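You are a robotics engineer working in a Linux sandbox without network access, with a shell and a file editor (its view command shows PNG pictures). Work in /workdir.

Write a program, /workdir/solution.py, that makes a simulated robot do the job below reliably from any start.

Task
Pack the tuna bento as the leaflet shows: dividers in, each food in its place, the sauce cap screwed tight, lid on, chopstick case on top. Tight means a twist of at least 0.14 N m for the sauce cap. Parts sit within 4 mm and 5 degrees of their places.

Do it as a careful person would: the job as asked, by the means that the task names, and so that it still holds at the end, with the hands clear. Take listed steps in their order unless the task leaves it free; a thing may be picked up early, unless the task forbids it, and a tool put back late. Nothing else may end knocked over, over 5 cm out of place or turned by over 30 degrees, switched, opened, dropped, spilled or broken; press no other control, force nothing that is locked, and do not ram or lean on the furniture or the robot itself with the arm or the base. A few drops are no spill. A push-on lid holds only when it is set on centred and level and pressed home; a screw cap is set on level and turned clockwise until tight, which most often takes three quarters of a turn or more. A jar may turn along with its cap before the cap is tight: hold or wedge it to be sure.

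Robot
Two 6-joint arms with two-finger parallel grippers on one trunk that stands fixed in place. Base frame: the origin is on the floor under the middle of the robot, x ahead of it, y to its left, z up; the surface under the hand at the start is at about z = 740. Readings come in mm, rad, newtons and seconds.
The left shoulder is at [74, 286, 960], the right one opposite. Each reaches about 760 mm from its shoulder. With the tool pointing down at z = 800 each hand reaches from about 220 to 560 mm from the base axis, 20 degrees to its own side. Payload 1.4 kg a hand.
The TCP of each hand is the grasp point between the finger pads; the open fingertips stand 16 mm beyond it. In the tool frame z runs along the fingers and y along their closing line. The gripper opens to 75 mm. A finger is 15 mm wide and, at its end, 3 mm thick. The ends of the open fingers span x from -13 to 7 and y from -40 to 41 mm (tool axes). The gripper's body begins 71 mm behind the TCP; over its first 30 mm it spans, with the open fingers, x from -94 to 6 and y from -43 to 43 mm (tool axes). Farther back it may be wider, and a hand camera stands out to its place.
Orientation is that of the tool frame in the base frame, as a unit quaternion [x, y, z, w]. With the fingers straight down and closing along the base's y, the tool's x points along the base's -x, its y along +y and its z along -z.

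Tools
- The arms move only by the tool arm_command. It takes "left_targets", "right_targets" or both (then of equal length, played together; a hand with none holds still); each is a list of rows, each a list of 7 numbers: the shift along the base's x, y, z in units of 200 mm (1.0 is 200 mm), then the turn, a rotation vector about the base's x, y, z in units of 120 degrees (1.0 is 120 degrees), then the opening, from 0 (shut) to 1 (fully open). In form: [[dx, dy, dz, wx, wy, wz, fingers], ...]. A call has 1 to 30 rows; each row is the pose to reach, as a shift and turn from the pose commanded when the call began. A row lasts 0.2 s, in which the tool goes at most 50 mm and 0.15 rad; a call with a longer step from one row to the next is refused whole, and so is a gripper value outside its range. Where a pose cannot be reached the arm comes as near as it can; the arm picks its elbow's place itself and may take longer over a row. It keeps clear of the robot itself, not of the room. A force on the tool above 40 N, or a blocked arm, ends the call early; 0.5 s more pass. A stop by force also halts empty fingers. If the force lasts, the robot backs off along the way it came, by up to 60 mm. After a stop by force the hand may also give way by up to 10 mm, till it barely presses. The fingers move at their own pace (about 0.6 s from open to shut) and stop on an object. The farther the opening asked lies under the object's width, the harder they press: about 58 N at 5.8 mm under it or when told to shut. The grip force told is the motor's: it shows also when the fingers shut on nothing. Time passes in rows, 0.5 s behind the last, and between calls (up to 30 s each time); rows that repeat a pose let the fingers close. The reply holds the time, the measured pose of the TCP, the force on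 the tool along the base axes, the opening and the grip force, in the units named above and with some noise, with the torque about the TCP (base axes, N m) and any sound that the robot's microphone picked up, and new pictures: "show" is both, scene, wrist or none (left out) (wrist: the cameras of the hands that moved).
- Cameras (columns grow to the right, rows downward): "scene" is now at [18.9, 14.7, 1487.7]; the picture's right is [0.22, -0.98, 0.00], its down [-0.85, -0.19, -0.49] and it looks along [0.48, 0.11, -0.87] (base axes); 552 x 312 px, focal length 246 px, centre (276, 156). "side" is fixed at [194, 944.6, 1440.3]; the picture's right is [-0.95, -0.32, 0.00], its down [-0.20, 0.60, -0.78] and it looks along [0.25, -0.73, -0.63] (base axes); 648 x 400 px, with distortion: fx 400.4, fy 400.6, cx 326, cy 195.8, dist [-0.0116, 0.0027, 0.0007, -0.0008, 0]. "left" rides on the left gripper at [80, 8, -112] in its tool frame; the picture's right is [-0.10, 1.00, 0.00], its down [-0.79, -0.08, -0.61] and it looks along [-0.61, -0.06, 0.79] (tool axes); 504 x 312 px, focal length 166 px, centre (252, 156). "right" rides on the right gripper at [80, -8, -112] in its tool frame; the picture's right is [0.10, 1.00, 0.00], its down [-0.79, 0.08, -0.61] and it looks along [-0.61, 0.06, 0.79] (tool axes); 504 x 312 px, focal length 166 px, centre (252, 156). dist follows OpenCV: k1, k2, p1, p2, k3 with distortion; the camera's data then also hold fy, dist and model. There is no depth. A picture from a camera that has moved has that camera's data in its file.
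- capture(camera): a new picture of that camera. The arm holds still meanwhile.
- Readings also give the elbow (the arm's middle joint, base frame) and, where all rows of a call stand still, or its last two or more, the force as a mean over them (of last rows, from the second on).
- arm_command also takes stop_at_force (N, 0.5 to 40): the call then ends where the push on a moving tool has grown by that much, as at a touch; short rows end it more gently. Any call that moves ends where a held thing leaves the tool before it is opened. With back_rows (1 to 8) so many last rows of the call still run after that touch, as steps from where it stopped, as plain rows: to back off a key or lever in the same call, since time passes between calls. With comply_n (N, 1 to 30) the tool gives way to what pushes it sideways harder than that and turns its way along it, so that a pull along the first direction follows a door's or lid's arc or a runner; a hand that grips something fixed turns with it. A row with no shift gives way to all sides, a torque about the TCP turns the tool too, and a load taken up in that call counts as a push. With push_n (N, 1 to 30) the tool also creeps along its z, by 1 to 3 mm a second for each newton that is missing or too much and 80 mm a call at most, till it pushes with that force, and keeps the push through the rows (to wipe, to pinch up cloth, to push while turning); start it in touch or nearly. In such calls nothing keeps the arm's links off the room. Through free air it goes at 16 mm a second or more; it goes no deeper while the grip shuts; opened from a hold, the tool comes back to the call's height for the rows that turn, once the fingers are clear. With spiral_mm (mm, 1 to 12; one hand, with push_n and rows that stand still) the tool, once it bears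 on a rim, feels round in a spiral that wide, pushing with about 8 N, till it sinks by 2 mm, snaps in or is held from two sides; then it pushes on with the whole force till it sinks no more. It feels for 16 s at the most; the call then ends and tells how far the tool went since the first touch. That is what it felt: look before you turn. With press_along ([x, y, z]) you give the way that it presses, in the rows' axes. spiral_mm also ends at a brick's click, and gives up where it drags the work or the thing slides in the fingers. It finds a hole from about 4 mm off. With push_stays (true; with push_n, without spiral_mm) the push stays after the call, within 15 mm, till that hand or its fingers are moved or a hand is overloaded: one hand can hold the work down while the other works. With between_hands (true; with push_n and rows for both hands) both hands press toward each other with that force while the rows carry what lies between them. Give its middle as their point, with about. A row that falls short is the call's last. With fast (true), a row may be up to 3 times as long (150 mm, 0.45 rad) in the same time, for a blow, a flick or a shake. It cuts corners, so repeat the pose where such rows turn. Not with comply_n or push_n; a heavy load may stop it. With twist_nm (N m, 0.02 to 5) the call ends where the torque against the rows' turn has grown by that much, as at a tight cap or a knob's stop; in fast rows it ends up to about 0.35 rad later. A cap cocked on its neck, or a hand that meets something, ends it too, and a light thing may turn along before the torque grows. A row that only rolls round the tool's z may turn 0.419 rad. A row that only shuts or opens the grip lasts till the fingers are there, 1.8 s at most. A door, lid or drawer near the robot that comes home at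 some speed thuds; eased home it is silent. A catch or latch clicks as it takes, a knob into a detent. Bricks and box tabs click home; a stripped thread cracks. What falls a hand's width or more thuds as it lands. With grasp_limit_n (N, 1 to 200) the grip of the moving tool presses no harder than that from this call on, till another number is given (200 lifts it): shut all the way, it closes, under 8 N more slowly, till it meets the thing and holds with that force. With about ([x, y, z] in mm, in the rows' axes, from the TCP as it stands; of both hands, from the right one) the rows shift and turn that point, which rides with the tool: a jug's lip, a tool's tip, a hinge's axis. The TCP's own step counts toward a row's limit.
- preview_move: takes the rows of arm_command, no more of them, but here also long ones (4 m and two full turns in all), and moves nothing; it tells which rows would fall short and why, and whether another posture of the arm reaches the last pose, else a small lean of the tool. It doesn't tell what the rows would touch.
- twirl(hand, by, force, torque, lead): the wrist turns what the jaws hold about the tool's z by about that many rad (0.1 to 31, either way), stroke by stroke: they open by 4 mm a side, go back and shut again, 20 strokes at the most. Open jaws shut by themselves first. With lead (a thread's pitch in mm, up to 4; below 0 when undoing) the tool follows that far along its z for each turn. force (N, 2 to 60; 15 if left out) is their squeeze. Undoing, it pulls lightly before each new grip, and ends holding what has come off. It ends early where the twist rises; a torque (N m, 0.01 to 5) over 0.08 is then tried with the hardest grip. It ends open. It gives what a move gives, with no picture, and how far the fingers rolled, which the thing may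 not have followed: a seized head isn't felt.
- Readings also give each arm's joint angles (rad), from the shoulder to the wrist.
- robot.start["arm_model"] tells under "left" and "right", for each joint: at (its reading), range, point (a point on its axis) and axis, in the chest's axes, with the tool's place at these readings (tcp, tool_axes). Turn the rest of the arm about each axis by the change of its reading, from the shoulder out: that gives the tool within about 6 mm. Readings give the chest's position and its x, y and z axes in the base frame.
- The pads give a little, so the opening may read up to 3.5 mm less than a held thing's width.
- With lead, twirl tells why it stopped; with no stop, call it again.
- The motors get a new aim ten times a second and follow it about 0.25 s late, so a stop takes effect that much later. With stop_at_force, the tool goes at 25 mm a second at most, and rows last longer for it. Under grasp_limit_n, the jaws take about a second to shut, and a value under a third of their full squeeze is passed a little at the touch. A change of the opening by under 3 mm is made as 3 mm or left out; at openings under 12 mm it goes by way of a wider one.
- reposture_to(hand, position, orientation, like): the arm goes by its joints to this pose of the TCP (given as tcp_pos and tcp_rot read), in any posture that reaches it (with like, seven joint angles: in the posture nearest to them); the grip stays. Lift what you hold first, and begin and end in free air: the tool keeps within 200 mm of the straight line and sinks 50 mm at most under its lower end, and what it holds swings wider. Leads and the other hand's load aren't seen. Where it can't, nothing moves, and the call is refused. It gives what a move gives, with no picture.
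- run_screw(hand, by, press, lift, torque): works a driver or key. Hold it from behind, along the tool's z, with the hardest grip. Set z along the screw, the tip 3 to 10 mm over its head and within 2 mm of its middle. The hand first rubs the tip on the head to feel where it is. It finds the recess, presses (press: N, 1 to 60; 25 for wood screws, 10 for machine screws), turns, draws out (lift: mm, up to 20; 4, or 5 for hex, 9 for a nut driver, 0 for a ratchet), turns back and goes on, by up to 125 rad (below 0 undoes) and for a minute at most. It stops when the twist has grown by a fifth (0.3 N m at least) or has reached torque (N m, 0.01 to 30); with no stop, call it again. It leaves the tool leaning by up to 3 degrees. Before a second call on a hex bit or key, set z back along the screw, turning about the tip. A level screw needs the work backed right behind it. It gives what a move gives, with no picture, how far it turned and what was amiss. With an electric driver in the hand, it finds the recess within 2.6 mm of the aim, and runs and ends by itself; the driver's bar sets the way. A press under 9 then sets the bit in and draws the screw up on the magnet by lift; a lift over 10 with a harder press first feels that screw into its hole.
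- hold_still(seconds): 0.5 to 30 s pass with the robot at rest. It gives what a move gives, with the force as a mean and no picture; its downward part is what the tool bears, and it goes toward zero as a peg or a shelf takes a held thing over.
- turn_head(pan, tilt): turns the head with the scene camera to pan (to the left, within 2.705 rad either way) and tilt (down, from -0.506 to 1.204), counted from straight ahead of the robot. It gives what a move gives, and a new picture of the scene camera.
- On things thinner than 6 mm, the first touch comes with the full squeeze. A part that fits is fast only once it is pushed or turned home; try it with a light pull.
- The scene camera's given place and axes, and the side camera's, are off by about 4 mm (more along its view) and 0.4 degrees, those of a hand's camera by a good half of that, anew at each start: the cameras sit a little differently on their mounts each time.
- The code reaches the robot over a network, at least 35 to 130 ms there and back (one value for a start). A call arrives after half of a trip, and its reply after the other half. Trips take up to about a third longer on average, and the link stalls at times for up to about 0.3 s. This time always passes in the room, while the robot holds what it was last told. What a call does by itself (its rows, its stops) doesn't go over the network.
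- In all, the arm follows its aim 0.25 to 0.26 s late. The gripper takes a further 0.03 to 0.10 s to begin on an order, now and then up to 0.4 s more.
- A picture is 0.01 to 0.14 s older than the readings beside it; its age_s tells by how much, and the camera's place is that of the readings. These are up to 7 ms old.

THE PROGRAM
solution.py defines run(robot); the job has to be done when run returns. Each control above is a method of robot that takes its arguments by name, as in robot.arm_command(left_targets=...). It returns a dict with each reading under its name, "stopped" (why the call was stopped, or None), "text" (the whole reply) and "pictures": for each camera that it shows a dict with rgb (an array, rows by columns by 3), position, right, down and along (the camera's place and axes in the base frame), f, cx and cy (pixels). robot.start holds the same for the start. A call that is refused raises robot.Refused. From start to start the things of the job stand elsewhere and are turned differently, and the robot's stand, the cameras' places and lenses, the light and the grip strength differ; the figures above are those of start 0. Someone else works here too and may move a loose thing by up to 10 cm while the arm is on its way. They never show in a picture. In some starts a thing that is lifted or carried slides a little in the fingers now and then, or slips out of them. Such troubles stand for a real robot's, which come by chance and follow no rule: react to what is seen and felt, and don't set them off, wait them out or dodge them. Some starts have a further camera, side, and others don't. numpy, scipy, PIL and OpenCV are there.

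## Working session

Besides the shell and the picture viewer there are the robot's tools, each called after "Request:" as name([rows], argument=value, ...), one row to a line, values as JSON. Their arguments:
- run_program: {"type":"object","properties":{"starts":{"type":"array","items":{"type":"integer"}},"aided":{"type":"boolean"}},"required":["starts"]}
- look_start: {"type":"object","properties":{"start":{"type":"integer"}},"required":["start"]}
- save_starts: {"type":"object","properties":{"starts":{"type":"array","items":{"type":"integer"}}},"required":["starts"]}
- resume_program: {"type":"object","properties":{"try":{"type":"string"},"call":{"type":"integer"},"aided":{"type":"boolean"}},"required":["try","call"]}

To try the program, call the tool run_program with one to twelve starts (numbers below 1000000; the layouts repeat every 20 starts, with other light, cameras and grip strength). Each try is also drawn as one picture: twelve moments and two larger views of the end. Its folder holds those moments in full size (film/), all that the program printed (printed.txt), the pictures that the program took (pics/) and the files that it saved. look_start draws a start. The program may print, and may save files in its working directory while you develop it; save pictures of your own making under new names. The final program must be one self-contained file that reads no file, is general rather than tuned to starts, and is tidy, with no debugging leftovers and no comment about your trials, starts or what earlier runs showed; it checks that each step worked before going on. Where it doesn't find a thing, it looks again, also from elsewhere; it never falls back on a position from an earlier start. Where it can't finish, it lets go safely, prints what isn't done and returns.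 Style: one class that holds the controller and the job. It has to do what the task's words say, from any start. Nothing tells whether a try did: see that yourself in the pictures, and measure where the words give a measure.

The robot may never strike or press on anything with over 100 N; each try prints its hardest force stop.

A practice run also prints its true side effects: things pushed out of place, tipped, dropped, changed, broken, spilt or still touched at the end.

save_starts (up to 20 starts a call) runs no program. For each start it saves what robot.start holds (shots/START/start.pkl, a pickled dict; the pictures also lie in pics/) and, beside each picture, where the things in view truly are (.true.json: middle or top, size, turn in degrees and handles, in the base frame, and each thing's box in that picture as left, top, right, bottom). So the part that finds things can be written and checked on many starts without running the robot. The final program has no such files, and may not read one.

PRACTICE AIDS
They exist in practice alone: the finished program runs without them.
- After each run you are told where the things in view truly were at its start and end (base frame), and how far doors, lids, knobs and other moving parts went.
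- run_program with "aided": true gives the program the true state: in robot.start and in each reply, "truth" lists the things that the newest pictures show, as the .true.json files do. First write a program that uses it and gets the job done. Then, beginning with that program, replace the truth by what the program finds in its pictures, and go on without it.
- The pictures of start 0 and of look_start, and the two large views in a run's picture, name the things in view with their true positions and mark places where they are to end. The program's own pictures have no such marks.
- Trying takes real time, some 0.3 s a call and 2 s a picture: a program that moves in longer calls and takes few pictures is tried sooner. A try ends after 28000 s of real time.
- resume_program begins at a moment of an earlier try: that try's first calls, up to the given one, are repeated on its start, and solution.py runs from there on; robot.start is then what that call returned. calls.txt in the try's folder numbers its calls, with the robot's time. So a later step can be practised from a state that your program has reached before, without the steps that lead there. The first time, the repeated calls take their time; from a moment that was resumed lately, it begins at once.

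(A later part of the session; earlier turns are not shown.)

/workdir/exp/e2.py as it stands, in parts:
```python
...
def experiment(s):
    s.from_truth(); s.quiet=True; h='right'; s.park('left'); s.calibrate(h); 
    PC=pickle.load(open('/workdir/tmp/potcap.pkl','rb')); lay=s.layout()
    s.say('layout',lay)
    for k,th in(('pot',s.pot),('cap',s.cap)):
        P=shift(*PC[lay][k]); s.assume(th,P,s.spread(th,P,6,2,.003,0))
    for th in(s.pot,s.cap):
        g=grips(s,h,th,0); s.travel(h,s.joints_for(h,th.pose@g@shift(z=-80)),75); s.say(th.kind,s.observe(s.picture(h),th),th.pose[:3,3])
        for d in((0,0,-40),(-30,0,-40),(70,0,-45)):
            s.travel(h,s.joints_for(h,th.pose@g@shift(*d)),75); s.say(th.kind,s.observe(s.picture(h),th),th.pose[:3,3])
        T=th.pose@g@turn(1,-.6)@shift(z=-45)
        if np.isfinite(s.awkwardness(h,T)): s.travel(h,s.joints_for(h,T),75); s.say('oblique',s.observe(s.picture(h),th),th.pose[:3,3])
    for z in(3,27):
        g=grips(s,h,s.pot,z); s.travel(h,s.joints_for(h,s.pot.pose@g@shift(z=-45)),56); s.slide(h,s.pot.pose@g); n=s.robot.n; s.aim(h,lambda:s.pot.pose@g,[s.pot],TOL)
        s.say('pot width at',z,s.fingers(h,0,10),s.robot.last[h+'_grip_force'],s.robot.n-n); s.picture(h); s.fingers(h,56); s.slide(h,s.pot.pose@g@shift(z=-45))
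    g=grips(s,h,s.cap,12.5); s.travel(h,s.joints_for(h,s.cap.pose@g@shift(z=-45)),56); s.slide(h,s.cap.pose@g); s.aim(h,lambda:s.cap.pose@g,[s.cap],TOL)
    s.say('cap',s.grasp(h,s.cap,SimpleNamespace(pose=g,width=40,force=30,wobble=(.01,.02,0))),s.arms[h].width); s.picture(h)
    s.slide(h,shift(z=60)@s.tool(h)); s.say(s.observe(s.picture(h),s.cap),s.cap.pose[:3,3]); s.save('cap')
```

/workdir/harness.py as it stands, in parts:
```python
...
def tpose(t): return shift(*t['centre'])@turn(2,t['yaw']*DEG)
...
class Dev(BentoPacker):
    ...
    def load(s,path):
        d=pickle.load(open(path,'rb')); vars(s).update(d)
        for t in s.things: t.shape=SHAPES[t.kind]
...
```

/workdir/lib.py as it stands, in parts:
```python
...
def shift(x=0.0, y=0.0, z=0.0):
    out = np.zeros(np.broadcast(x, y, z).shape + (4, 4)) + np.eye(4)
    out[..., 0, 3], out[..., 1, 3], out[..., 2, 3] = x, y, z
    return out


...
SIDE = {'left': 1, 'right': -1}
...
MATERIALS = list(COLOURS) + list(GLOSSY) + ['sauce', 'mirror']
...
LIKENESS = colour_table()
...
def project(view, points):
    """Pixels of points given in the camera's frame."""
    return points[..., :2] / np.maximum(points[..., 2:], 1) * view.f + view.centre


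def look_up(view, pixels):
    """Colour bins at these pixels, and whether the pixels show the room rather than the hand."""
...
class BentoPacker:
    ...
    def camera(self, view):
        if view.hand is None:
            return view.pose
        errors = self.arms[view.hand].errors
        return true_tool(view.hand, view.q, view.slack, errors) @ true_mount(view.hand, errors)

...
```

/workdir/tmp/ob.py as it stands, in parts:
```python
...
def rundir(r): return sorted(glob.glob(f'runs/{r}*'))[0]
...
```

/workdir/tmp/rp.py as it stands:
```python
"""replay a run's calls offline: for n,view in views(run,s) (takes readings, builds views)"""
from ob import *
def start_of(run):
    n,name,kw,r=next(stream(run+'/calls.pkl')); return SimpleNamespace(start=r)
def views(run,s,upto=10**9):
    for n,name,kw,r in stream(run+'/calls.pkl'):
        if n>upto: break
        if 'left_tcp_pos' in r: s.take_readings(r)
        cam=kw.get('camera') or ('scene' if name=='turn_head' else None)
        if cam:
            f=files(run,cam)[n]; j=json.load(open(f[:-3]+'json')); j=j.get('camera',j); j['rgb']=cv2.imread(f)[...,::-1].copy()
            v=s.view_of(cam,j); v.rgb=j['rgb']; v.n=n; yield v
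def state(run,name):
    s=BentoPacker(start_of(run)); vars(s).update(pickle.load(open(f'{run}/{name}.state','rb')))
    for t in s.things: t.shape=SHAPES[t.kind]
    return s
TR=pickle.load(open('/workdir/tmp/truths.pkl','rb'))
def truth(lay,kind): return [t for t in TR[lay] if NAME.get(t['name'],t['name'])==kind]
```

Request:
run_program(starts=[10,11,12,13,14,15,16,17,18,19], aided=true)

```text
start 10: the program ran to its end; ended at 274 s after 119 calls; force stops 0; side effects: none; picture: runs/024_start10/film.png
truly, at the start (base frame, mm): bento box middle [625.0, 52.0, 777.0], turned -91.0 degrees; long divider middle [498.0, 53.0, 767.0], turned -91.0 degrees; bento lid middle [534.0, 442.0, 761.0], turned 82.0 degrees; short divider middle [460.0, 53.0, 767.0], turned -91.0 degrees; short divider middle [422.0, 54.0, 767.0], turned -91.0 degrees; rice ball middle [643.0, -121.0, 764.0], turned 156.0 degrees; omelette slice middle [560.0, -352.0, 761.0], turned 30.0 degrees; cucumber roll middle [383.0, -68.0, 758.0], turned -99.0 degrees; rice ball middle [738.0, -346.0, 754.0], turned 3.0 degrees; omelette slice middle [625.0, -345.0, 761.0], turned 129.0 degrees; cucumber roll middle [480.0, -173.0, 762.0], turned -135.0 degrees; seared tuna slice middle [579.0, -129.0, 758.0], turned -114.0 degrees; seared tuna slice middle [553.0, -285.0, 758.0], turned 39.0 degrees; seared tuna slice middle [653.0, -281.0, 758.0], turned 8.0 degrees; bean cup middle [443.0, -258.0, 763.0], turned -95.0 degrees; ginger cup middle [392.0, -255.0, 763.0], turned 175.0 degrees
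truly, at the end (base frame, mm): bento box middle [625.0, 52.0, 777.0], turned -91.0 degrees; long divider middle [498.0, 53.0, 767.0], turned -91.0 degrees; bento lid middle [534.0, 442.0, 761.0], turned 82.0 degrees; short divider middle [460.0, 53.0, 767.0], turned -91.0 degrees; short divider middle [422.0, 54.0, 767.0], turned -91.0 degrees; rice ball middle [643.0, -121.0, 764.0], turned 156.0 degrees; omelette slice middle [560.0, -352.0, 761.0], turned 30.0 degrees; cucumber roll middle [383.0, -68.0, 758.0], turned -99.0 degrees; rice ball middle [738.0, -346.0, 754.0], turned 3.0 degrees; omelette slice middle [625.0, -345.0, 761.0], turned 129.0 degrees; cucumber roll middle [480.0, -173.0, 762.0], turned -135.0 degrees; seared tuna slice middle [579.0, -129.0, 758.0], turned -114.0 degrees; seared tuna slice middle [553.0, -285.0, 758.0], turned 39.0 degrees; seared tuna slice middle [653.0, -281.0, 758.0], turned 8.0 degrees; bean cup middle [443.0, -258.0, 763.0], turned -95.0 degrees; ginger cup middle [392.0, -255.0, 763.0], turned 175.0 degrees
[66] t=153 layout 10 ['roll off 10 dz -1 tilt 23/32 yaw 0']
[119] t=274 [] pot tilt 180
[119] t=274 end; real 197 cpu 25

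start 11: the program ran to its end; ended at 257 s after 107 calls; force stops 0; side effects: none; picture: runs/024_start11/film.png
truly, at the start (base frame, mm): bento box middle [568.0, 113.0, 775.0], turned 92.0 degrees; long divider middle [393.0, 120.0, 767.0], turned -90.0 degrees; bento lid middle [480.0, 498.0, 761.0], turned -75.0 degrees; short divider middle [355.0, 120.0, 767.0], turned -90.0 degrees; short divider middle [317.0, 120.0, 767.0], turned -90.0 degrees; rice ball middle [560.0, -75.0, 764.0], turned -90.0 degrees; omelette slice middle [557.0, -168.0, 761.0], turned 162.0 degrees; cucumber roll middle [338.0, -261.0, 762.0], turned -6.0 degrees; rice ball middle [657.0, -124.0, 755.0], turned 20.0 degrees; omelette slice middle [560.0, -265.0, 761.0], turned -90.0 degrees; cucumber roll middle [345.0, -126.0, 762.0], turned 2.0 degrees; seared tuna slice middle [333.0, -64.0, 758.0], turned 95.0 degrees; seared tuna slice middle [480.0, -165.0, 758.0], turned -90.0 degrees; seared tuna slice middle [503.0, -233.0, 758.0], turned 159.0 degrees; bean cup middle [484.0, -95.0, 763.0], turned -132.0 degrees; ginger cup middle [424.0, -218.0, 763.0], turned 95.0 degrees
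truly, at the end (base frame, mm): bento box middle [568.0, 113.0, 775.0], turned 92.0 degrees; long divider middle [393.0, 120.0, 767.0], turned -90.0 degrees; bento lid middle [480.0, 498.0, 761.0], turned -75.0 degrees; short divider middle [355.0, 120.0, 767.0], turned -90.0 degrees; short divider middle [317.0, 120.0, 767.0], turned -90.0 degrees; rice ball middle [560.0, -75.0, 764.0], turned -90.0 degrees; omelette slice middle [557.0, -168.0, 761.0], turned 162.0 degrees; rice ball middle [657.0, -124.0, 755.0], turned 20.0 degrees; omelette slice middle [560.0, -265.0, 761.0], turned -90.0 degrees; cucumber roll middle [345.0, -126.0, 762.0], turned 2.0 degrees; seared tuna slice middle [333.0, -64.0, 758.0], turned 95.0 degrees; seared tuna slice middle [480.0, -165.0, 758.0], turned -90.0 degrees; seared tuna slice middle [503.0, -233.0, 758.0], turned 159.0 degrees; bean cup middle [484.0, -95.0, 763.0], turned -132.0 degrees; ginger cup middle [424.0, -218.0, 763.0], turned 95.0 degrees; sauce pot middle [433.0, -333.0, 761.0], turned 0.0 degrees
[60] t=144 layout 11 ['tuna off 21 dz 0 tilt 0/0 yaw 1', 'omelette off 20 dz 0 tilt 0/0 yaw 6', 'omelette off 21 dz -0 tilt 0/0 yaw 0', 'rice ball off 22 dz -0 tilt 0/90 yaw 5']
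[107] t=257 ['tuna off 21 dz 0 tilt 0/0 yaw 1', 'omelette off 20 dz 0 tilt 0/0 yaw 6', 'omelette off 21 dz -0 tilt 0/0 yaw 0', 'rice ball off 24 dz -1 tilt 0/90 yaw 2'] pot tilt 18
[107] t=257 end; real 178 cpu 22

start 12: the program ran to its end; ended at 320 s after 138 calls; force stops 0; side effects: none; picture: runs/024_start12/film.png
truly, at the start (base frame, mm): bento box middle [570.0, 120.0, 777.0], turned -90.0 degrees; long divider middle [443.0, 120.0, 767.0], turned -90.0 degrees; bento lid middle [555.0, 468.0, 761.0], turned 12.0 degrees; short divider middle [405.0, 120.0, 767.0], turned -90.0 degrees; short divider middle [367.0, 120.0, 767.0], turned -90.0 degrees; rice ball middle [685.0, -145.0, 760.0], turned -133.0 degrees; omelette slice middle [597.0, -209.0, 761.0], turned 122.0 degrees; cucumber roll middle [325.0, 71.0, 757.0], turned 162.0 degrees; rice ball middle [686.0, -312.0, 754.0], turned -4.0 degrees; omelette slice middle [653.0, -246.0, 761.0], turned -180.0 degrees; cucumber roll middle [450.0, -139.0, 762.0], turned -90.0 degrees; seared tuna slice middle [356.0, -44.0, 758.0], turned -120.0 degrees; seared tuna slice middle [500.0, -194.0, 758.0], turned 51.0 degrees; seared tuna slice middle [507.0, -300.0, 758.0], turned 5.0 degrees; bean cup middle [452.0, -302.0, 763.0], turned -126.0 degrees; ginger cup middle [520.0, -86.0, 763.0], turned -64.0 degrees
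truly, at the end (base frame, mm): bento box middle [570.0, 120.0, 777.0], turned -90.0 degrees; long divider middle [443.0, 120.0, 767.0], turned -90.0 degrees; bento lid middle [555.0, 468.0, 761.0], turned 12.0 degrees; short divider middle [405.0, 120.0, 767.0], turned -90.0 degrees; short divider middle [367.0, 120.0, 767.0], turned -90.0 degrees; rice ball middle [685.0, -145.0, 760.0], turned -133.0 degrees; omelette slice middle [597.0, -209.0, 761.0], turned 122.0 degrees; cucumber roll middle [325.0, 71.0, 757.0], turned 162.0 degrees; rice ball middle [686.0, -312.0, 754.0], turned -4.0 degrees; omelette slice middle [653.0, -246.0, 761.0], turned -180.0 degrees; cucumber roll middle [450.0, -139.0, 762.0], turned -90.0 degrees; seared tuna slice middle [356.0, -44.0, 758.0], turned -120.0 degrees; seared tuna slice middle [500.0, -194.0, 758.0], turned 51.0 degrees; seared tuna slice middle [507.0, -300.0, 758.0], turned 5.0 degrees; bean cup middle [452.0, -302.0, 763.0], turned -126.0 degrees; ginger cup middle [520.0, -86.0, 763.0], turned -64.0 degrees
[70] t=156 layout 12 ['tuna off 49 dz -1 tilt 85/0 yaw 88', 'omelette off 4 dz -5 tilt 20/0 yaw 3', 'bean cup off 3 dz -4 tilt 28/0 yaw 0']
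[138] t=320 [] pot tilt 0
[138] t=320 end; real 221 cpu 27

start 13: the program ran to its end; ended at 195 s after 72 calls; force stops 0; side effects: none; picture: runs/024_start13/film.png
truly, at the start (base frame, mm): bento box middle [506.0, 69.0, 775.0], turned -13.0 degrees; long divider middle [343.0, 20.0, 767.0], turned -90.0 degrees; bento lid middle [418.0, 441.0, 761.0], turned -178.0 degrees; short divider middle [305.0, 20.0, 767.0], turned -90.0 degrees; short divider middle [267.0, 20.0, 767.0], turned -90.0 degrees; rice ball middle [596.0, -368.0, 755.0], turned 5.0 degrees; omelette slice middle [486.0, -332.0, 761.0], turned 89.0 degrees; cucumber roll middle [440.0, -143.0, 762.0], turned -164.0 degrees; rice ball middle [602.0, -179.0, 754.0], turned -77.0 degrees; omelette slice middle [517.0, -395.0, 761.0], turned -95.0 degrees; cucumber roll middle [357.0, -343.0, 762.0], turned 163.0 degrees; seared tuna slice middle [369.0, -142.0, 758.0], turned 101.0 degrees; seared tuna slice middle [430.0, -265.0, 758.0], turned -90.0 degrees; seared tuna slice middle [430.0, -325.0, 758.0], turned -90.0 degrees; bean cup middle [287.0, -280.0, 763.0], turned 65.0 degrees; ginger cup middle [427.0, -433.0, 758.0], turned 48.0 degrees
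truly, at the end (base frame, mm): bento box middle [506.0, 69.0, 775.0], turned -13.0 degrees; long divider middle [343.0, 20.0, 767.0], turned -90.0 degrees; bento lid middle [418.0, 441.0, 761.0], turned -178.0 degrees; short divider middle [305.0, 20.0, 767.0], turned -90.0 degrees; short divider middle [267.0, 20.0, 767.0], turned -90.0 degrees; rice ball middle [596.0, -368.0, 755.0], turned 5.0 degrees; omelette slice middle [486.0, -332.0, 761.0], turned 89.0 degrees; cucumber roll middle [440.0, -143.0, 762.0], turned -164.0 degrees; rice ball middle [602.0, -179.0, 754.0], turned -77.0 degrees; omelette slice middle [517.0, -395.0, 761.0], turned -95.0 degrees; cucumber roll middle [357.0, -343.0, 762.0], turned 163.0 degrees; seared tuna slice middle [369.0, -142.0, 758.0], turned 101.0 degrees; seared tuna slice middle [430.0, -265.0, 758.0], turned -90.0 degrees; seared tuna slice middle [430.0, -325.0, 758.0], turned -90.0 degrees; bean cup middle [287.0, -280.0, 763.0], turned 65.0 degrees; ginger cup middle [427.0, -433.0, 758.0], turned 48.0 degrees
[60] t=157 layout 13 ['rice ball off 7 dz -1 tilt 0/90 yaw 5']
[72] t=195 ['rice ball off 9 dz -1 tilt 1/90 yaw 0'] pot tilt 0
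[72] t=195 end; real 139 cpu 18

start 14: the program ran to its end; ended at 180 s after 78 calls; force stops 0; side effects: none; picture: runs/024_start14/film.png
truly, at the start (base frame, mm): bento box middle [500.0, 11.0, 775.0], turned 174.0 degrees; long divider middle [338.0, 29.0, 767.0], turned -91.0 degrees; bento lid middle [437.0, 419.0, 761.0], turned -103.0 degrees; short divider middle [300.0, 30.0, 767.0], turned -91.0 degrees; short divider middle [262.0, 30.0, 767.0], turned -91.0 degrees; rice ball middle [559.0, -200.0, 764.0], turned -158.0 degrees; omelette slice middle [520.0, -284.0, 761.0], turned 77.0 degrees; cucumber roll middle [344.0, -139.0, 762.0], turned 119.0 degrees; rice ball middle [573.0, -395.0, 761.0], turned -107.0 degrees; omelette slice middle [501.0, -357.0, 761.0], turned -91.0 degrees; cucumber roll middle [256.0, -367.0, 762.0], turned 25.0 degrees; seared tuna slice middle [397.0, -218.0, 758.0], turned 31.0 degrees; seared tuna slice middle [414.0, -318.0, 758.0], turned 40.0 degrees; seared tuna slice middle [425.0, -392.0, 758.0], turned 94.0 degrees; bean cup middle [342.0, -296.0, 763.0], turned -91.0 degrees; ginger cup middle [311.0, -424.0, 758.0], turned 99.0 degrees
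truly, at the end (base frame, mm): bento box middle [500.0, 11.0, 775.0], turned 174.0 degrees; long divider middle [338.0, 29.0, 767.0], turned -91.0 degrees; bento lid middle [437.0, 419.0, 761.0], turned -103.0 degrees; short divider middle [300.0, 30.0, 767.0], turned -91.0 degrees; short divider middle [262.0, 30.0, 767.0], turned -91.0 degrees; rice ball middle [559.0, -200.0, 764.0], turned -158.0 degrees; omelette slice middle [520.0, -284.0, 761.0], turned 77.0 degrees; cucumber roll middle [344.0, -139.0, 762.0], turned 119.0 degrees; rice ball middle [573.0, -391.0, 761.0], turned -121.0 degrees; omelette slice middle [501.0, -357.0, 761.0], turned -91.0 degrees; cucumber roll middle [256.0, -367.0, 762.0], turned 25.0 degrees; seared tuna slice middle [397.0, -218.0, 758.0], turned 31.0 degrees; seared tuna slice middle [414.0, -318.0, 758.0], turned 40.0 degrees; seared tuna slice middle [425.0, -392.0, 758.0], turned 94.0 degrees; bean cup middle [342.0, -296.0, 763.0], turned -91.0 degrees; ginger cup middle [311.0, -424.0, 758.0], turned 99.0 degrees
[62] t=137 layout 14 ['rice ball off 13 dz -5 tilt 21/0 yaw 5', 'ginger cup off 9 dz 0 tilt 15/25 yaw 0']
[78] t=180 ['rice ball off 10 dz -0 tilt 21/20 yaw 14', 'ginger cup off 10 dz 4 tilt 0/25 yaw 0'] pot tilt 0
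[78] t=180 end; real 120 cpu 18

start 15: the program ran to its end; ended at 198 s after 79 calls; force stops 0; side effects: none; picture: runs/024_start15/film.png
truly, at the start (base frame, mm): bento box middle [570.0, 170.0, 777.0], turned -90.0 degrees; long divider middle [443.0, 170.0, 767.0], turned -90.0 degrees; bento lid middle [532.0, 579.0, 761.0], turned -32.0 degrees; short divider middle [405.0, 170.0, 767.0], turned -90.0 degrees; short divider middle [367.0, 170.0, 767.0], turned -90.0 degrees; rice ball middle [710.0, 12.0, 754.0], turned -135.0 degrees; omelette slice middle [593.0, -149.0, 761.0], turned -170.0 degrees; cucumber roll middle [649.0, -283.0, 757.0], turned -47.0 degrees; rice ball middle [648.0, -96.0, 764.0], turned -79.0 degrees; omelette slice middle [646.0, -177.0, 761.0], turned -81.0 degrees; cucumber roll middle [370.0, -213.0, 762.0], turned -108.0 degrees; seared tuna slice middle [452.0, -145.0, 758.0], turned 156.0 degrees; seared tuna slice middle [530.0, -115.0, 758.0], turned -90.0 degrees; seared tuna slice middle [555.0, -233.0, 758.0], turned -143.0 degrees; bean cup middle [368.0, -38.0, 763.0], turned -59.0 degrees; ginger cup middle [495.0, -288.0, 757.0], turned 17.0 degrees
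truly, at the end (base frame, mm): bento box middle [570.0, 170.0, 777.0], turned -90.0 degrees; long divider middle [443.0, 170.0, 767.0], turned -90.0 degrees; bento lid middle [532.0, 579.0, 761.0], turned -32.0 degrees; short divider middle [405.0, 170.0, 767.0], turned -90.0 degrees; short divider middle [367.0, 170.0, 767.0], turned -90.0 degrees; rice ball middle [710.0, 12.0, 754.0], turned -135.0 degrees; omelette slice middle [593.0, -149.0, 761.0], turned -170.0 degrees; cucumber roll middle [649.0, -283.0, 757.0], turned -47.0 degrees; rice ball middle [648.0, -96.0, 764.0], turned -79.0 degrees; omelette slice middle [646.0, -177.0, 761.0], turned -81.0 degrees; cucumber roll middle [370.0, -213.0, 762.0], turned -108.0 degrees; seared tuna slice middle [452.0, -145.0, 758.0], turned 156.0 degrees; seared tuna slice middle [530.0, -115.0, 758.0], turned -90.0 degrees; seared tuna slice middle [555.0, -233.0, 758.0], turned -143.0 degrees; bean cup middle [368.0, -38.0, 763.0], turned -59.0 degrees; ginger cup middle [495.0, -288.0, 757.0], turned 17.0 degrees
[57] t=135 layout 15 []
[79] t=198 ['ginger cup off 8 dz -3 tilt 1/21 yaw 0'] pot tilt 0
[79] t=198 end; real 126 cpu 19

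start 16: the program ran to its end; ended at 511 s after 217 calls; force stops 0; side effects: none; picture: runs/024_start16/film.png
truly, at the start (base frame, mm): bento box middle [520.0, 48.0, 777.0], turned -112.0 degrees; long divider middle [343.0, 20.0, 767.0], turned -90.0 degrees; bento lid middle [396.0, 412.0, 761.0], turned -96.0 degrees; short divider middle [305.0, 20.0, 767.0], turned -90.0 degrees; short divider middle [267.0, 20.0, 767.0], turned -90.0 degrees; rice ball middle [562.0, -166.0, 764.0], turned -125.0 degrees; omelette slice middle [480.0, -277.0, 761.0], turned 84.0 degrees; cucumber roll middle [442.0, -201.0, 762.0], turned -15.0 degrees; rice ball middle [589.0, -358.0, 760.0], turned -62.0 degrees; omelette slice middle [510.0, -365.0, 761.0], turned -90.0 degrees; cucumber roll middle [258.0, -274.0, 762.0], turned -25.0 degrees; seared tuna slice middle [228.0, -378.0, 751.0], turned -179.0 degrees; seared tuna slice middle [421.0, -321.0, 758.0], turned -69.0 degrees; seared tuna slice middle [405.0, -375.0, 758.0], turned -65.0 degrees; bean cup middle [225.0, -215.0, 758.0], turned 17.0 degrees; ginger cup middle [346.0, -155.0, 763.0], turned 117.0 degrees
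truly, at the end (base frame, mm): bento box middle [520.0, 48.0, 777.0], turned -112.0 degrees; long divider middle [343.0, 20.0, 767.0], turned -90.0 degrees; bento lid middle [396.0, 412.0, 761.0], turned -96.0 degrees; short divider middle [305.0, 20.0, 767.0], turned -90.0 degrees; short divider middle [267.0, 20.0, 767.0], turned -90.0 degrees; rice ball middle [562.0, -166.0, 764.0], turned -125.0 degrees; omelette slice middle [480.0, -277.0, 761.0], turned 84.0 degrees; cucumber roll middle [442.0, -201.0, 762.0], turned -15.0 degrees; rice ball middle [589.0, -358.0, 760.0], turned -62.0 degrees; omelette slice middle [510.0, -365.0, 761.0], turned -90.0 degrees; cucumber roll middle [258.0, -274.0, 762.0], turned -25.0 degrees; seared tuna slice middle [228.0, -378.0, 751.0], turned -179.0 degrees; seared tuna slice middle [421.0, -321.0, 758.0], turned -69.0 degrees; seared tuna slice middle [405.0, -375.0, 758.0], turned -65.0 degrees; bean cup middle [225.0, -215.0, 758.0], turned 17.0 degrees; ginger cup middle [346.0, -155.0, 763.0], turned 117.0 degrees
[59] t=134 layout 16 ['tuna off 506 dz -6 tilt 90/0 yaw 46', 'tuna off 266 dz -1 tilt 77/0 yaw 44', 'rice ball off 12 dz -5 tilt 14/0 yaw 2']
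[217] t=510 ['tuna MISSING', 'rice ball MISSING'] pot tilt 0
[217] t=510 end; real 332 cpu 40

start 17: the program ran to its end; ended at 391 s after 160 calls; force stops 0; side effects: none; picture: runs/024_start17/film.png
truly, at the start (base frame, mm): bento box middle [566.0, 81.0, 777.0], turned -90.0 degrees; long divider middle [439.0, 81.0, 767.0], turned -90.0 degrees; bento lid middle [506.0, 452.0, 761.0], turned 178.0 degrees; short divider middle [401.0, 81.0, 767.0], turned -90.0 degrees; short divider middle [363.0, 81.0, 767.0], turned -90.0 degrees; rice ball middle [689.0, -221.0, 759.0], turned -92.0 degrees; omelette slice middle [551.0, -248.0, 761.0], turned -99.0 degrees; cucumber roll middle [337.0, -143.0, 762.0], turned 6.0 degrees; rice ball middle [700.0, -76.0, 754.0], turned 15.0 degrees; omelette slice middle [628.0, -291.0, 761.0], turned 112.0 degrees; cucumber roll middle [369.0, -334.0, 762.0], turned 0.0 degrees; seared tuna slice middle [342.0, -36.0, 758.0], turned 52.0 degrees; seared tuna slice middle [621.0, -227.0, 758.0], turned -69.0 degrees; seared tuna slice middle [532.0, -301.0, 758.0], turned 39.0 degrees; bean cup middle [470.0, -160.0, 763.0], turned 10.0 degrees; ginger cup middle [540.0, -358.0, 763.0], turned 2.0 degrees
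truly, at the end (base frame, mm): bento box middle [566.0, 81.0, 777.0], turned -90.0 degrees; long divider middle [439.0, 81.0, 767.0], turned -90.0 degrees; bento lid middle [506.0, 452.0, 761.0], turned 178.0 degrees; short divider middle [401.0, 81.0, 767.0], turned -90.0 degrees; short divider middle [363.0, 81.0, 767.0], turned -90.0 degrees; rice ball middle [689.0, -221.0, 759.0], turned -92.0 degrees; omelette slice middle [551.0, -248.0, 761.0], turned -99.0 degrees; cucumber roll middle [337.0, -143.0, 762.0], turned 6.0 degrees; rice ball middle [700.0, -76.0, 754.0], turned 15.0 degrees; omelette slice middle [628.0, -291.0, 761.0], turned 112.0 degrees; cucumber roll middle [369.0, -334.0, 762.0], turned 0.0 degrees; seared tuna slice middle [342.0, -36.0, 758.0], turned 52.0 degrees; seared tuna slice middle [621.0, -227.0, 758.0], turned -69.0 degrees; seared tuna slice middle [532.0, -301.0, 758.0], turned 39.0 degrees; bean cup middle [470.0, -160.0, 763.0], turned 10.0 degrees; ginger cup middle [540.0, -358.0, 763.0], turned 2.0 degrees
[71] t=173 layout 17 ['tuna off 254 dz 16 tilt 12/0 yaw 54', 'roll off 6 dz -5 tilt 17/0 yaw 0']
[160] t=391 [] pot tilt 0
[160] t=391 end; real 256 cpu 29

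start 18: the program ran to its end; ended at 342 s after 143 calls; force stops 0; side effects: none; picture: runs/024_start18/film.png
truly, at the start (base frame, mm): bento box middle [520.0, 170.0, 777.0], turned -90.0 degrees; long divider middle [393.0, 170.0, 767.0], turned -90.0 degrees; bento lid middle [409.0, 579.0, 761.0], turned 156.0 degrees; short divider middle [355.0, 170.0, 767.0], turned -90.0 degrees; short divider middle [317.0, 170.0, 767.0], turned -90.0 degrees; rice ball middle [573.0, 2.0, 764.0], turned -81.0 degrees; omelette slice middle [546.0, -183.0, 761.0], turned -102.0 degrees; cucumber roll middle [272.0, -12.0, 756.0], turned 95.0 degrees; rice ball middle [655.0, -200.0, 754.0], turned -99.0 degrees; omelette slice middle [553.0, -252.0, 761.0], turned -62.0 degrees; cucumber roll middle [339.0, -28.0, 762.0], turned -96.0 degrees; seared tuna slice middle [306.0, -221.0, 758.0], turned -98.0 degrees; seared tuna slice middle [481.0, -244.0, 758.0], turned -53.0 degrees; seared tuna slice middle [480.0, -175.0, 758.0], turned -90.0 degrees; bean cup middle [389.0, -222.0, 763.0], turned -98.0 degrees; ginger cup middle [484.0, -82.0, 763.0], turned 134.0 degrees
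truly, at the end (base frame, mm): bento box middle [520.0, 170.0, 777.0], turned -90.0 degrees; long divider middle [393.0, 170.0, 767.0], turned -90.0 degrees; bento lid middle [409.0, 579.0, 761.0], turned 156.0 degrees; short divider middle [355.0, 170.0, 767.0], turned -90.0 degrees; short divider middle [317.0, 170.0, 767.0], turned -90.0 degrees; rice ball middle [573.0, 2.0, 764.0], turned -81.0 degrees; omelette slice middle [546.0, -183.0, 761.0], turned -102.0 degrees; cucumber roll middle [272.0, -12.0, 756.0], turned 95.0 degrees; rice ball middle [655.0, -200.0, 754.0], turned -99.0 degrees; omelette slice middle [553.0, -252.0, 761.0], turned -62.0 degrees; cucumber roll middle [339.0, -28.0, 762.0], turned -96.0 degrees; seared tuna slice middle [306.0, -221.0, 758.0], turned -98.0 degrees; seared tuna slice middle [481.0, -244.0, 758.0], turned -53.0 degrees; seared tuna slice middle [480.0, -175.0, 758.0], turned -90.0 degrees; bean cup middle [389.0, -222.0, 763.0], turned -98.0 degrees; ginger cup middle [484.0, -82.0, 763.0], turned 134.0 degrees
[57] t=135 layout 18 ['omelette off 4 dz 0 tilt 0/0 yaw 10']
  File "solution.py", line 1358, in experiment
    s.say([e for e in map(s.error,s.things) if e],'pot tilt %.0f'%(tilt_of(s.pot.pose)/DEG)); s.save('located')
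                                                                   ~~~~~~~^^^^^^^^^^^^
  File "solution.py", line 63, in tilt_of
    return np.arccos(np.clip(pose[..., 2, 2], -1, 1))
                             ~~~~^^^^^^^^^^^
TypeError: 'NoneType' object is not subscriptable

[143] t=342 end; real 230 cpu 29

start 19: the program ran to its end; ended at 270 s after 120 calls; force stops 0; side effects: none; picture: runs/024_start19/film.png
truly, at the start (base frame, mm): bento box middle [530.0, 31.0, 777.0], turned -103.0 degrees; long divider middle [393.0, 20.0, 767.0], turned -90.0 degrees; bento lid middle [517.0, 400.0, 761.0], turned -47.0 degrees; short divider middle [355.0, 20.0, 767.0], turned -90.0 degrees; short divider middle [317.0, 20.0, 767.0], turned -90.0 degrees; rice ball middle [627.0, -202.0, 763.0], turned 118.0 degrees; omelette slice middle [534.0, -299.0, 761.0], turned -84.0 degrees; cucumber roll middle [327.0, -154.0, 762.0], turned -73.0 degrees; rice ball middle [512.0, -448.0, 755.0], turned -71.0 degrees; omelette slice middle [560.0, -365.0, 761.0], turned -90.0 degrees; cucumber roll middle [446.0, -152.0, 762.0], turned 128.0 degrees; seared tuna slice middle [480.0, -205.0, 758.0], turned -90.0 degrees; seared tuna slice middle [444.0, -260.0, 758.0], turned 95.0 degrees; seared tuna slice middle [450.0, -347.0, 758.0], turned 157.0 degrees; bean cup middle [400.0, -305.0, 763.0], turned -90.0 degrees; ginger cup middle [400.0, -370.0, 763.0], turned -90.0 degrees
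truly, at the end (base frame, mm): bento box middle [530.0, 31.0, 777.0], turned -103.0 degrees; long divider middle [393.0, 20.0, 767.0], turned -90.0 degrees; bento lid middle [517.0, 400.0, 761.0], turned -47.0 degrees; short divider middle [355.0, 20.0, 767.0], turned -90.0 degrees; short divider middle [317.0, 20.0, 767.0], turned -90.0 degrees; rice ball middle [627.0, -202.0, 763.0], turned 118.0 degrees; omelette slice middle [534.0, -299.0, 761.0], turned -84.0 degrees; cucumber roll middle [327.0, -154.0, 762.0], turned -73.0 degrees; rice ball middle [512.0, -448.0, 755.0], turned -71.0 degrees; omelette slice middle [560.0, -365.0, 761.0], turned -90.0 degrees; cucumber roll middle [446.0, -152.0, 762.0], turned 128.0 degrees; seared tuna slice middle [480.0, -205.0, 758.0], turned -90.0 degrees; seared tuna slice middle [444.0, -260.0, 758.0], turned 95.0 degrees; seared tuna slice middle [450.0, -347.0, 758.0], turned 157.0 degrees; bean cup middle [400.0, -305.0, 763.0], turned -90.0 degrees; ginger cup middle [400.0, -370.0, 763.0], turned -90.0 degrees
[68] t=150 layout 19 ['rice ball off 10 dz -1 tilt 0/90 yaw 2']
[120] t=270 ['rice ball off 8 dz -0 tilt 0/90 yaw 1'] pot tilt 15
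[120] t=270 end; real 181 cpu 26
```

```bash
cd /workdir && grep see runs/024_start11/log.txt | sed -n 1,24p | cut -c1-90; cat > tmp/u1.py <<'EOF'
from rp import *
ims=[]; PC=pickle.load(open('tmp/potcap.pkl','rb'))
for lay,kind,mats in ((12,'tuna',('flesh','fat','crust')),(16,'tuna',('flesh','fat','crust')),(17,'tuna',('flesh','fat','crust')),(10,'pot',('sauce',)*3),(11,'pot',('sauce',)*3),(18,'pot',('sauce',)*3),(19,'pot',('sauce',)*3)):
    run=rundir(f'024_start{lay}'); s=state(run,'survey'); s0=BentoPacker(start_of(run)); s0.board=s.board
    for h in SIDE: s0.arms[h].errors=s.arms[h].errors
    V=[v for v in views(run,s0,100) if v.hand]
    for P in [tpose(t) for t in truth(lay,kind)] or [shift(*PC[lay]['pot']) if lay in PC else s.pot.pose]:
        c=[(norm((inv(s0.camera(v))@P)[:3,3]),k) for k,v in enumerate(V) if look_up(v,project(v,(inv(s0.camera(v))@P)[None,:3,3]))[1][0] and (inv(s0.camera(v))@P)[2,3]>50]
        for d,k in sorted(c)[:2 if kind=='tuna' else 3]:
            v=V[k]; u,w=np.clip(project(v,(inv(s0.camera(v))@P)[:3,3]),33,[504-33,312-33]).astype(int)
            a=v.rgb[w-33:w+33,u-33:u+33]; b=v.bins.reshape(312,504)[w-33:w+33,u-33:u+33]
            L=np.stack([LIKENESS[MATERIALS.index(m),b] for m in mats],-1)
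            ims.append(up(np.hstack([a,((L+1)*127).astype(np.uint8)]),2)); cv2.putText(ims[-1],f'{lay} {v.n}',(3,12),0,.45,(0,255,255))
mgrid(ims,6)
EOF
python tmp/u1.py
```

```text
[7] t=19  see box  [-11.8   4.2 -13.    3.    2.2   1.6]
[9] t=23  see box  [ 4.1 -0.3 -0.4  0.1 -0.5  0.3]
[11] t=28  see box  [ 2.8  4.7 -2.7  0.6 -1.  -0.1]
[13] t=34  see box  [ 0.   1.2  4.4  0.3 -0.1  0. ]
[13] t=34  see long divider  [ 4.8 -3.3  0.1 -0.   0.1  1. ]
[16] t=44  see box  [ 0.8  1.1 -2.5  0.2 -0.1 -0. ]
[16] t=44  see long divider  [-1.   1.1  1.8  0.2  0.3 -0.4]
[18] t=47  see box  [ 0.7 -0.4 -0.6  0.  -0.   0.1]
[20] t=52  see box  [-1.6 -0.3  0.1 -0.   0.3  0. ]
[23] t=61  see box  [-31.1  -7.  -33.7   3.1   2.8  -2.3]
[25] t=66  see box  [ 5.8 -2.6 13.6 -0.5  0.   0.1]
[27] t=69  see box  [-0.3  1.4 -1.5  0.6  0.1 -0. ]
[29] t=73  see box  [-2.3 -2.5 -2.4  0.3 -0.  -0.2]
[29] t=73  see long divider  [-0.9  1.6  1.2  0.  -0.3  0.6]
[31] t=77  see box  [-1.2 -2.1  3.5 -0.3 -0.2  0.1]
[31] t=77  see long divider  [ 0.6  0.  -0.4  0.   0.1 -0.1]
[33] t=81  see box  [-0.2  0.5 -0.6  0.   0.   0. ]
[33] t=81  see long divider  [-0.2 -0.  -0.2 -0.1  0.  -0. ]
[35] t=85  see box  [-0.5 -0.6 -0.3 -0.1  0.  -0.1]
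[35] t=85  see long divider  [ 0.3  0.1 -1.1 -0.1  0.2 -0.1]
[38] t=92  see box  [-0.2 -1.5  0.8 -0.1  0.2 -0. ]
[44] t=104  see box  [ 0.7 -0.4 -0.3  0.1 -0.1 -0.2]
[44] t=104  see long divider  [-1.6  0.7  0.3 -0.2  0.1  0. ]
[44] t=104  see short divider  [-2.4  0.   0.  -0.1  0.1  0.1]
```

View /workdir/tmp/a.png

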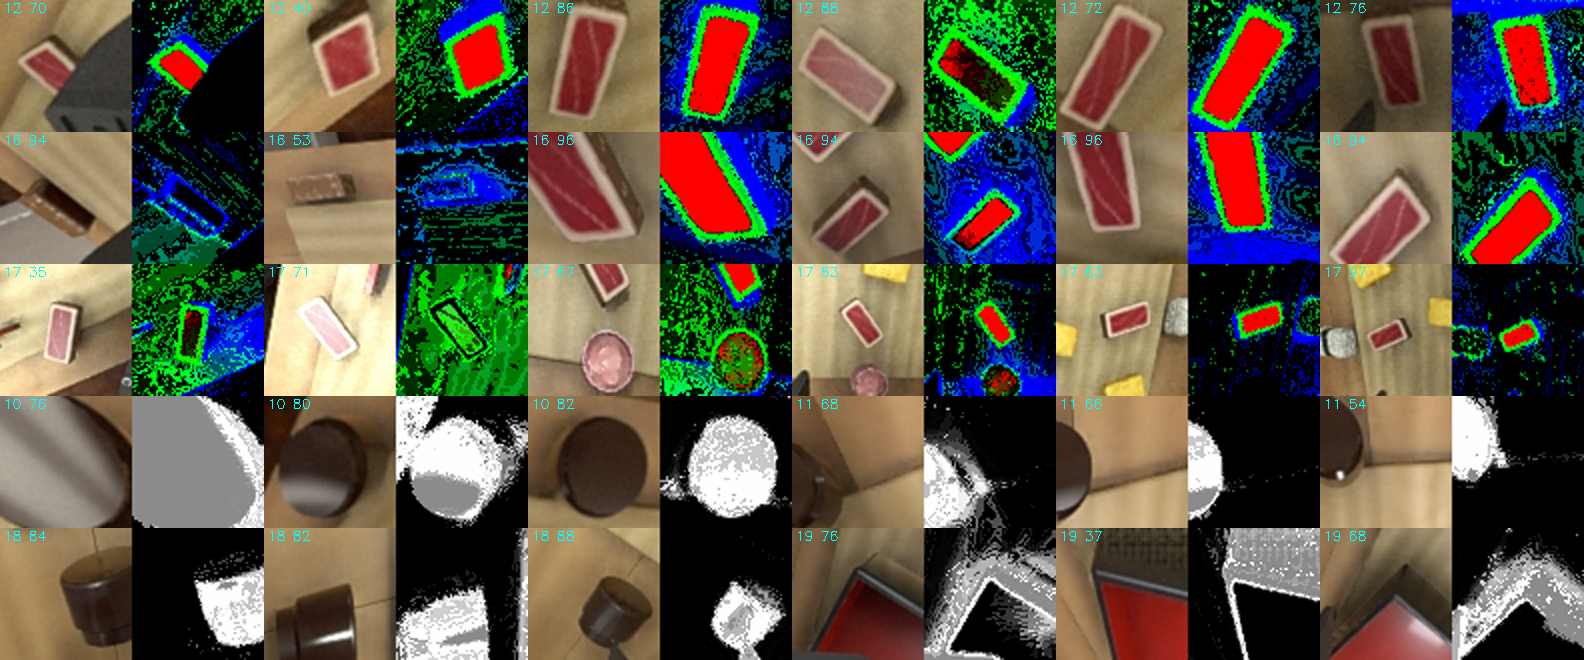

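```bash
cd /workdir && cat > tmp/u6.py <<'EOF'
from rp import *
ims=[]; run=rundir('024_start16'); s=state(run,'survey'); s0=BentoPacker(start_of(run)); s0.board=s.board
for h in SIDE: s0.arms[h].errors=s.arms[h].errors
P=shift(228,-378,751)
for v in views(run,s0):
    p=(inv(s0.camera(v))@P)[:3,3]
    if v.hand and 50<p[2] and norm(p)<420 and look_up(v,project(v,p[None]))[1][0]:
        u,w=np.clip(project(v,p),26,[504-26,312-26]).astype(int); ims.append(up(v.rgb[w-26:w+26,u-26:u+26],3)); e=s0.camera(v)[:3,3]-P[:3,3]; cv2.putText(ims[-1],'%d %d %d'%tuple(e),(3,12),0,.45,(0,255,255))
mgrid(ims[:16],8)
EOF
python tmp/u6.py
```

```text
(no output)
```

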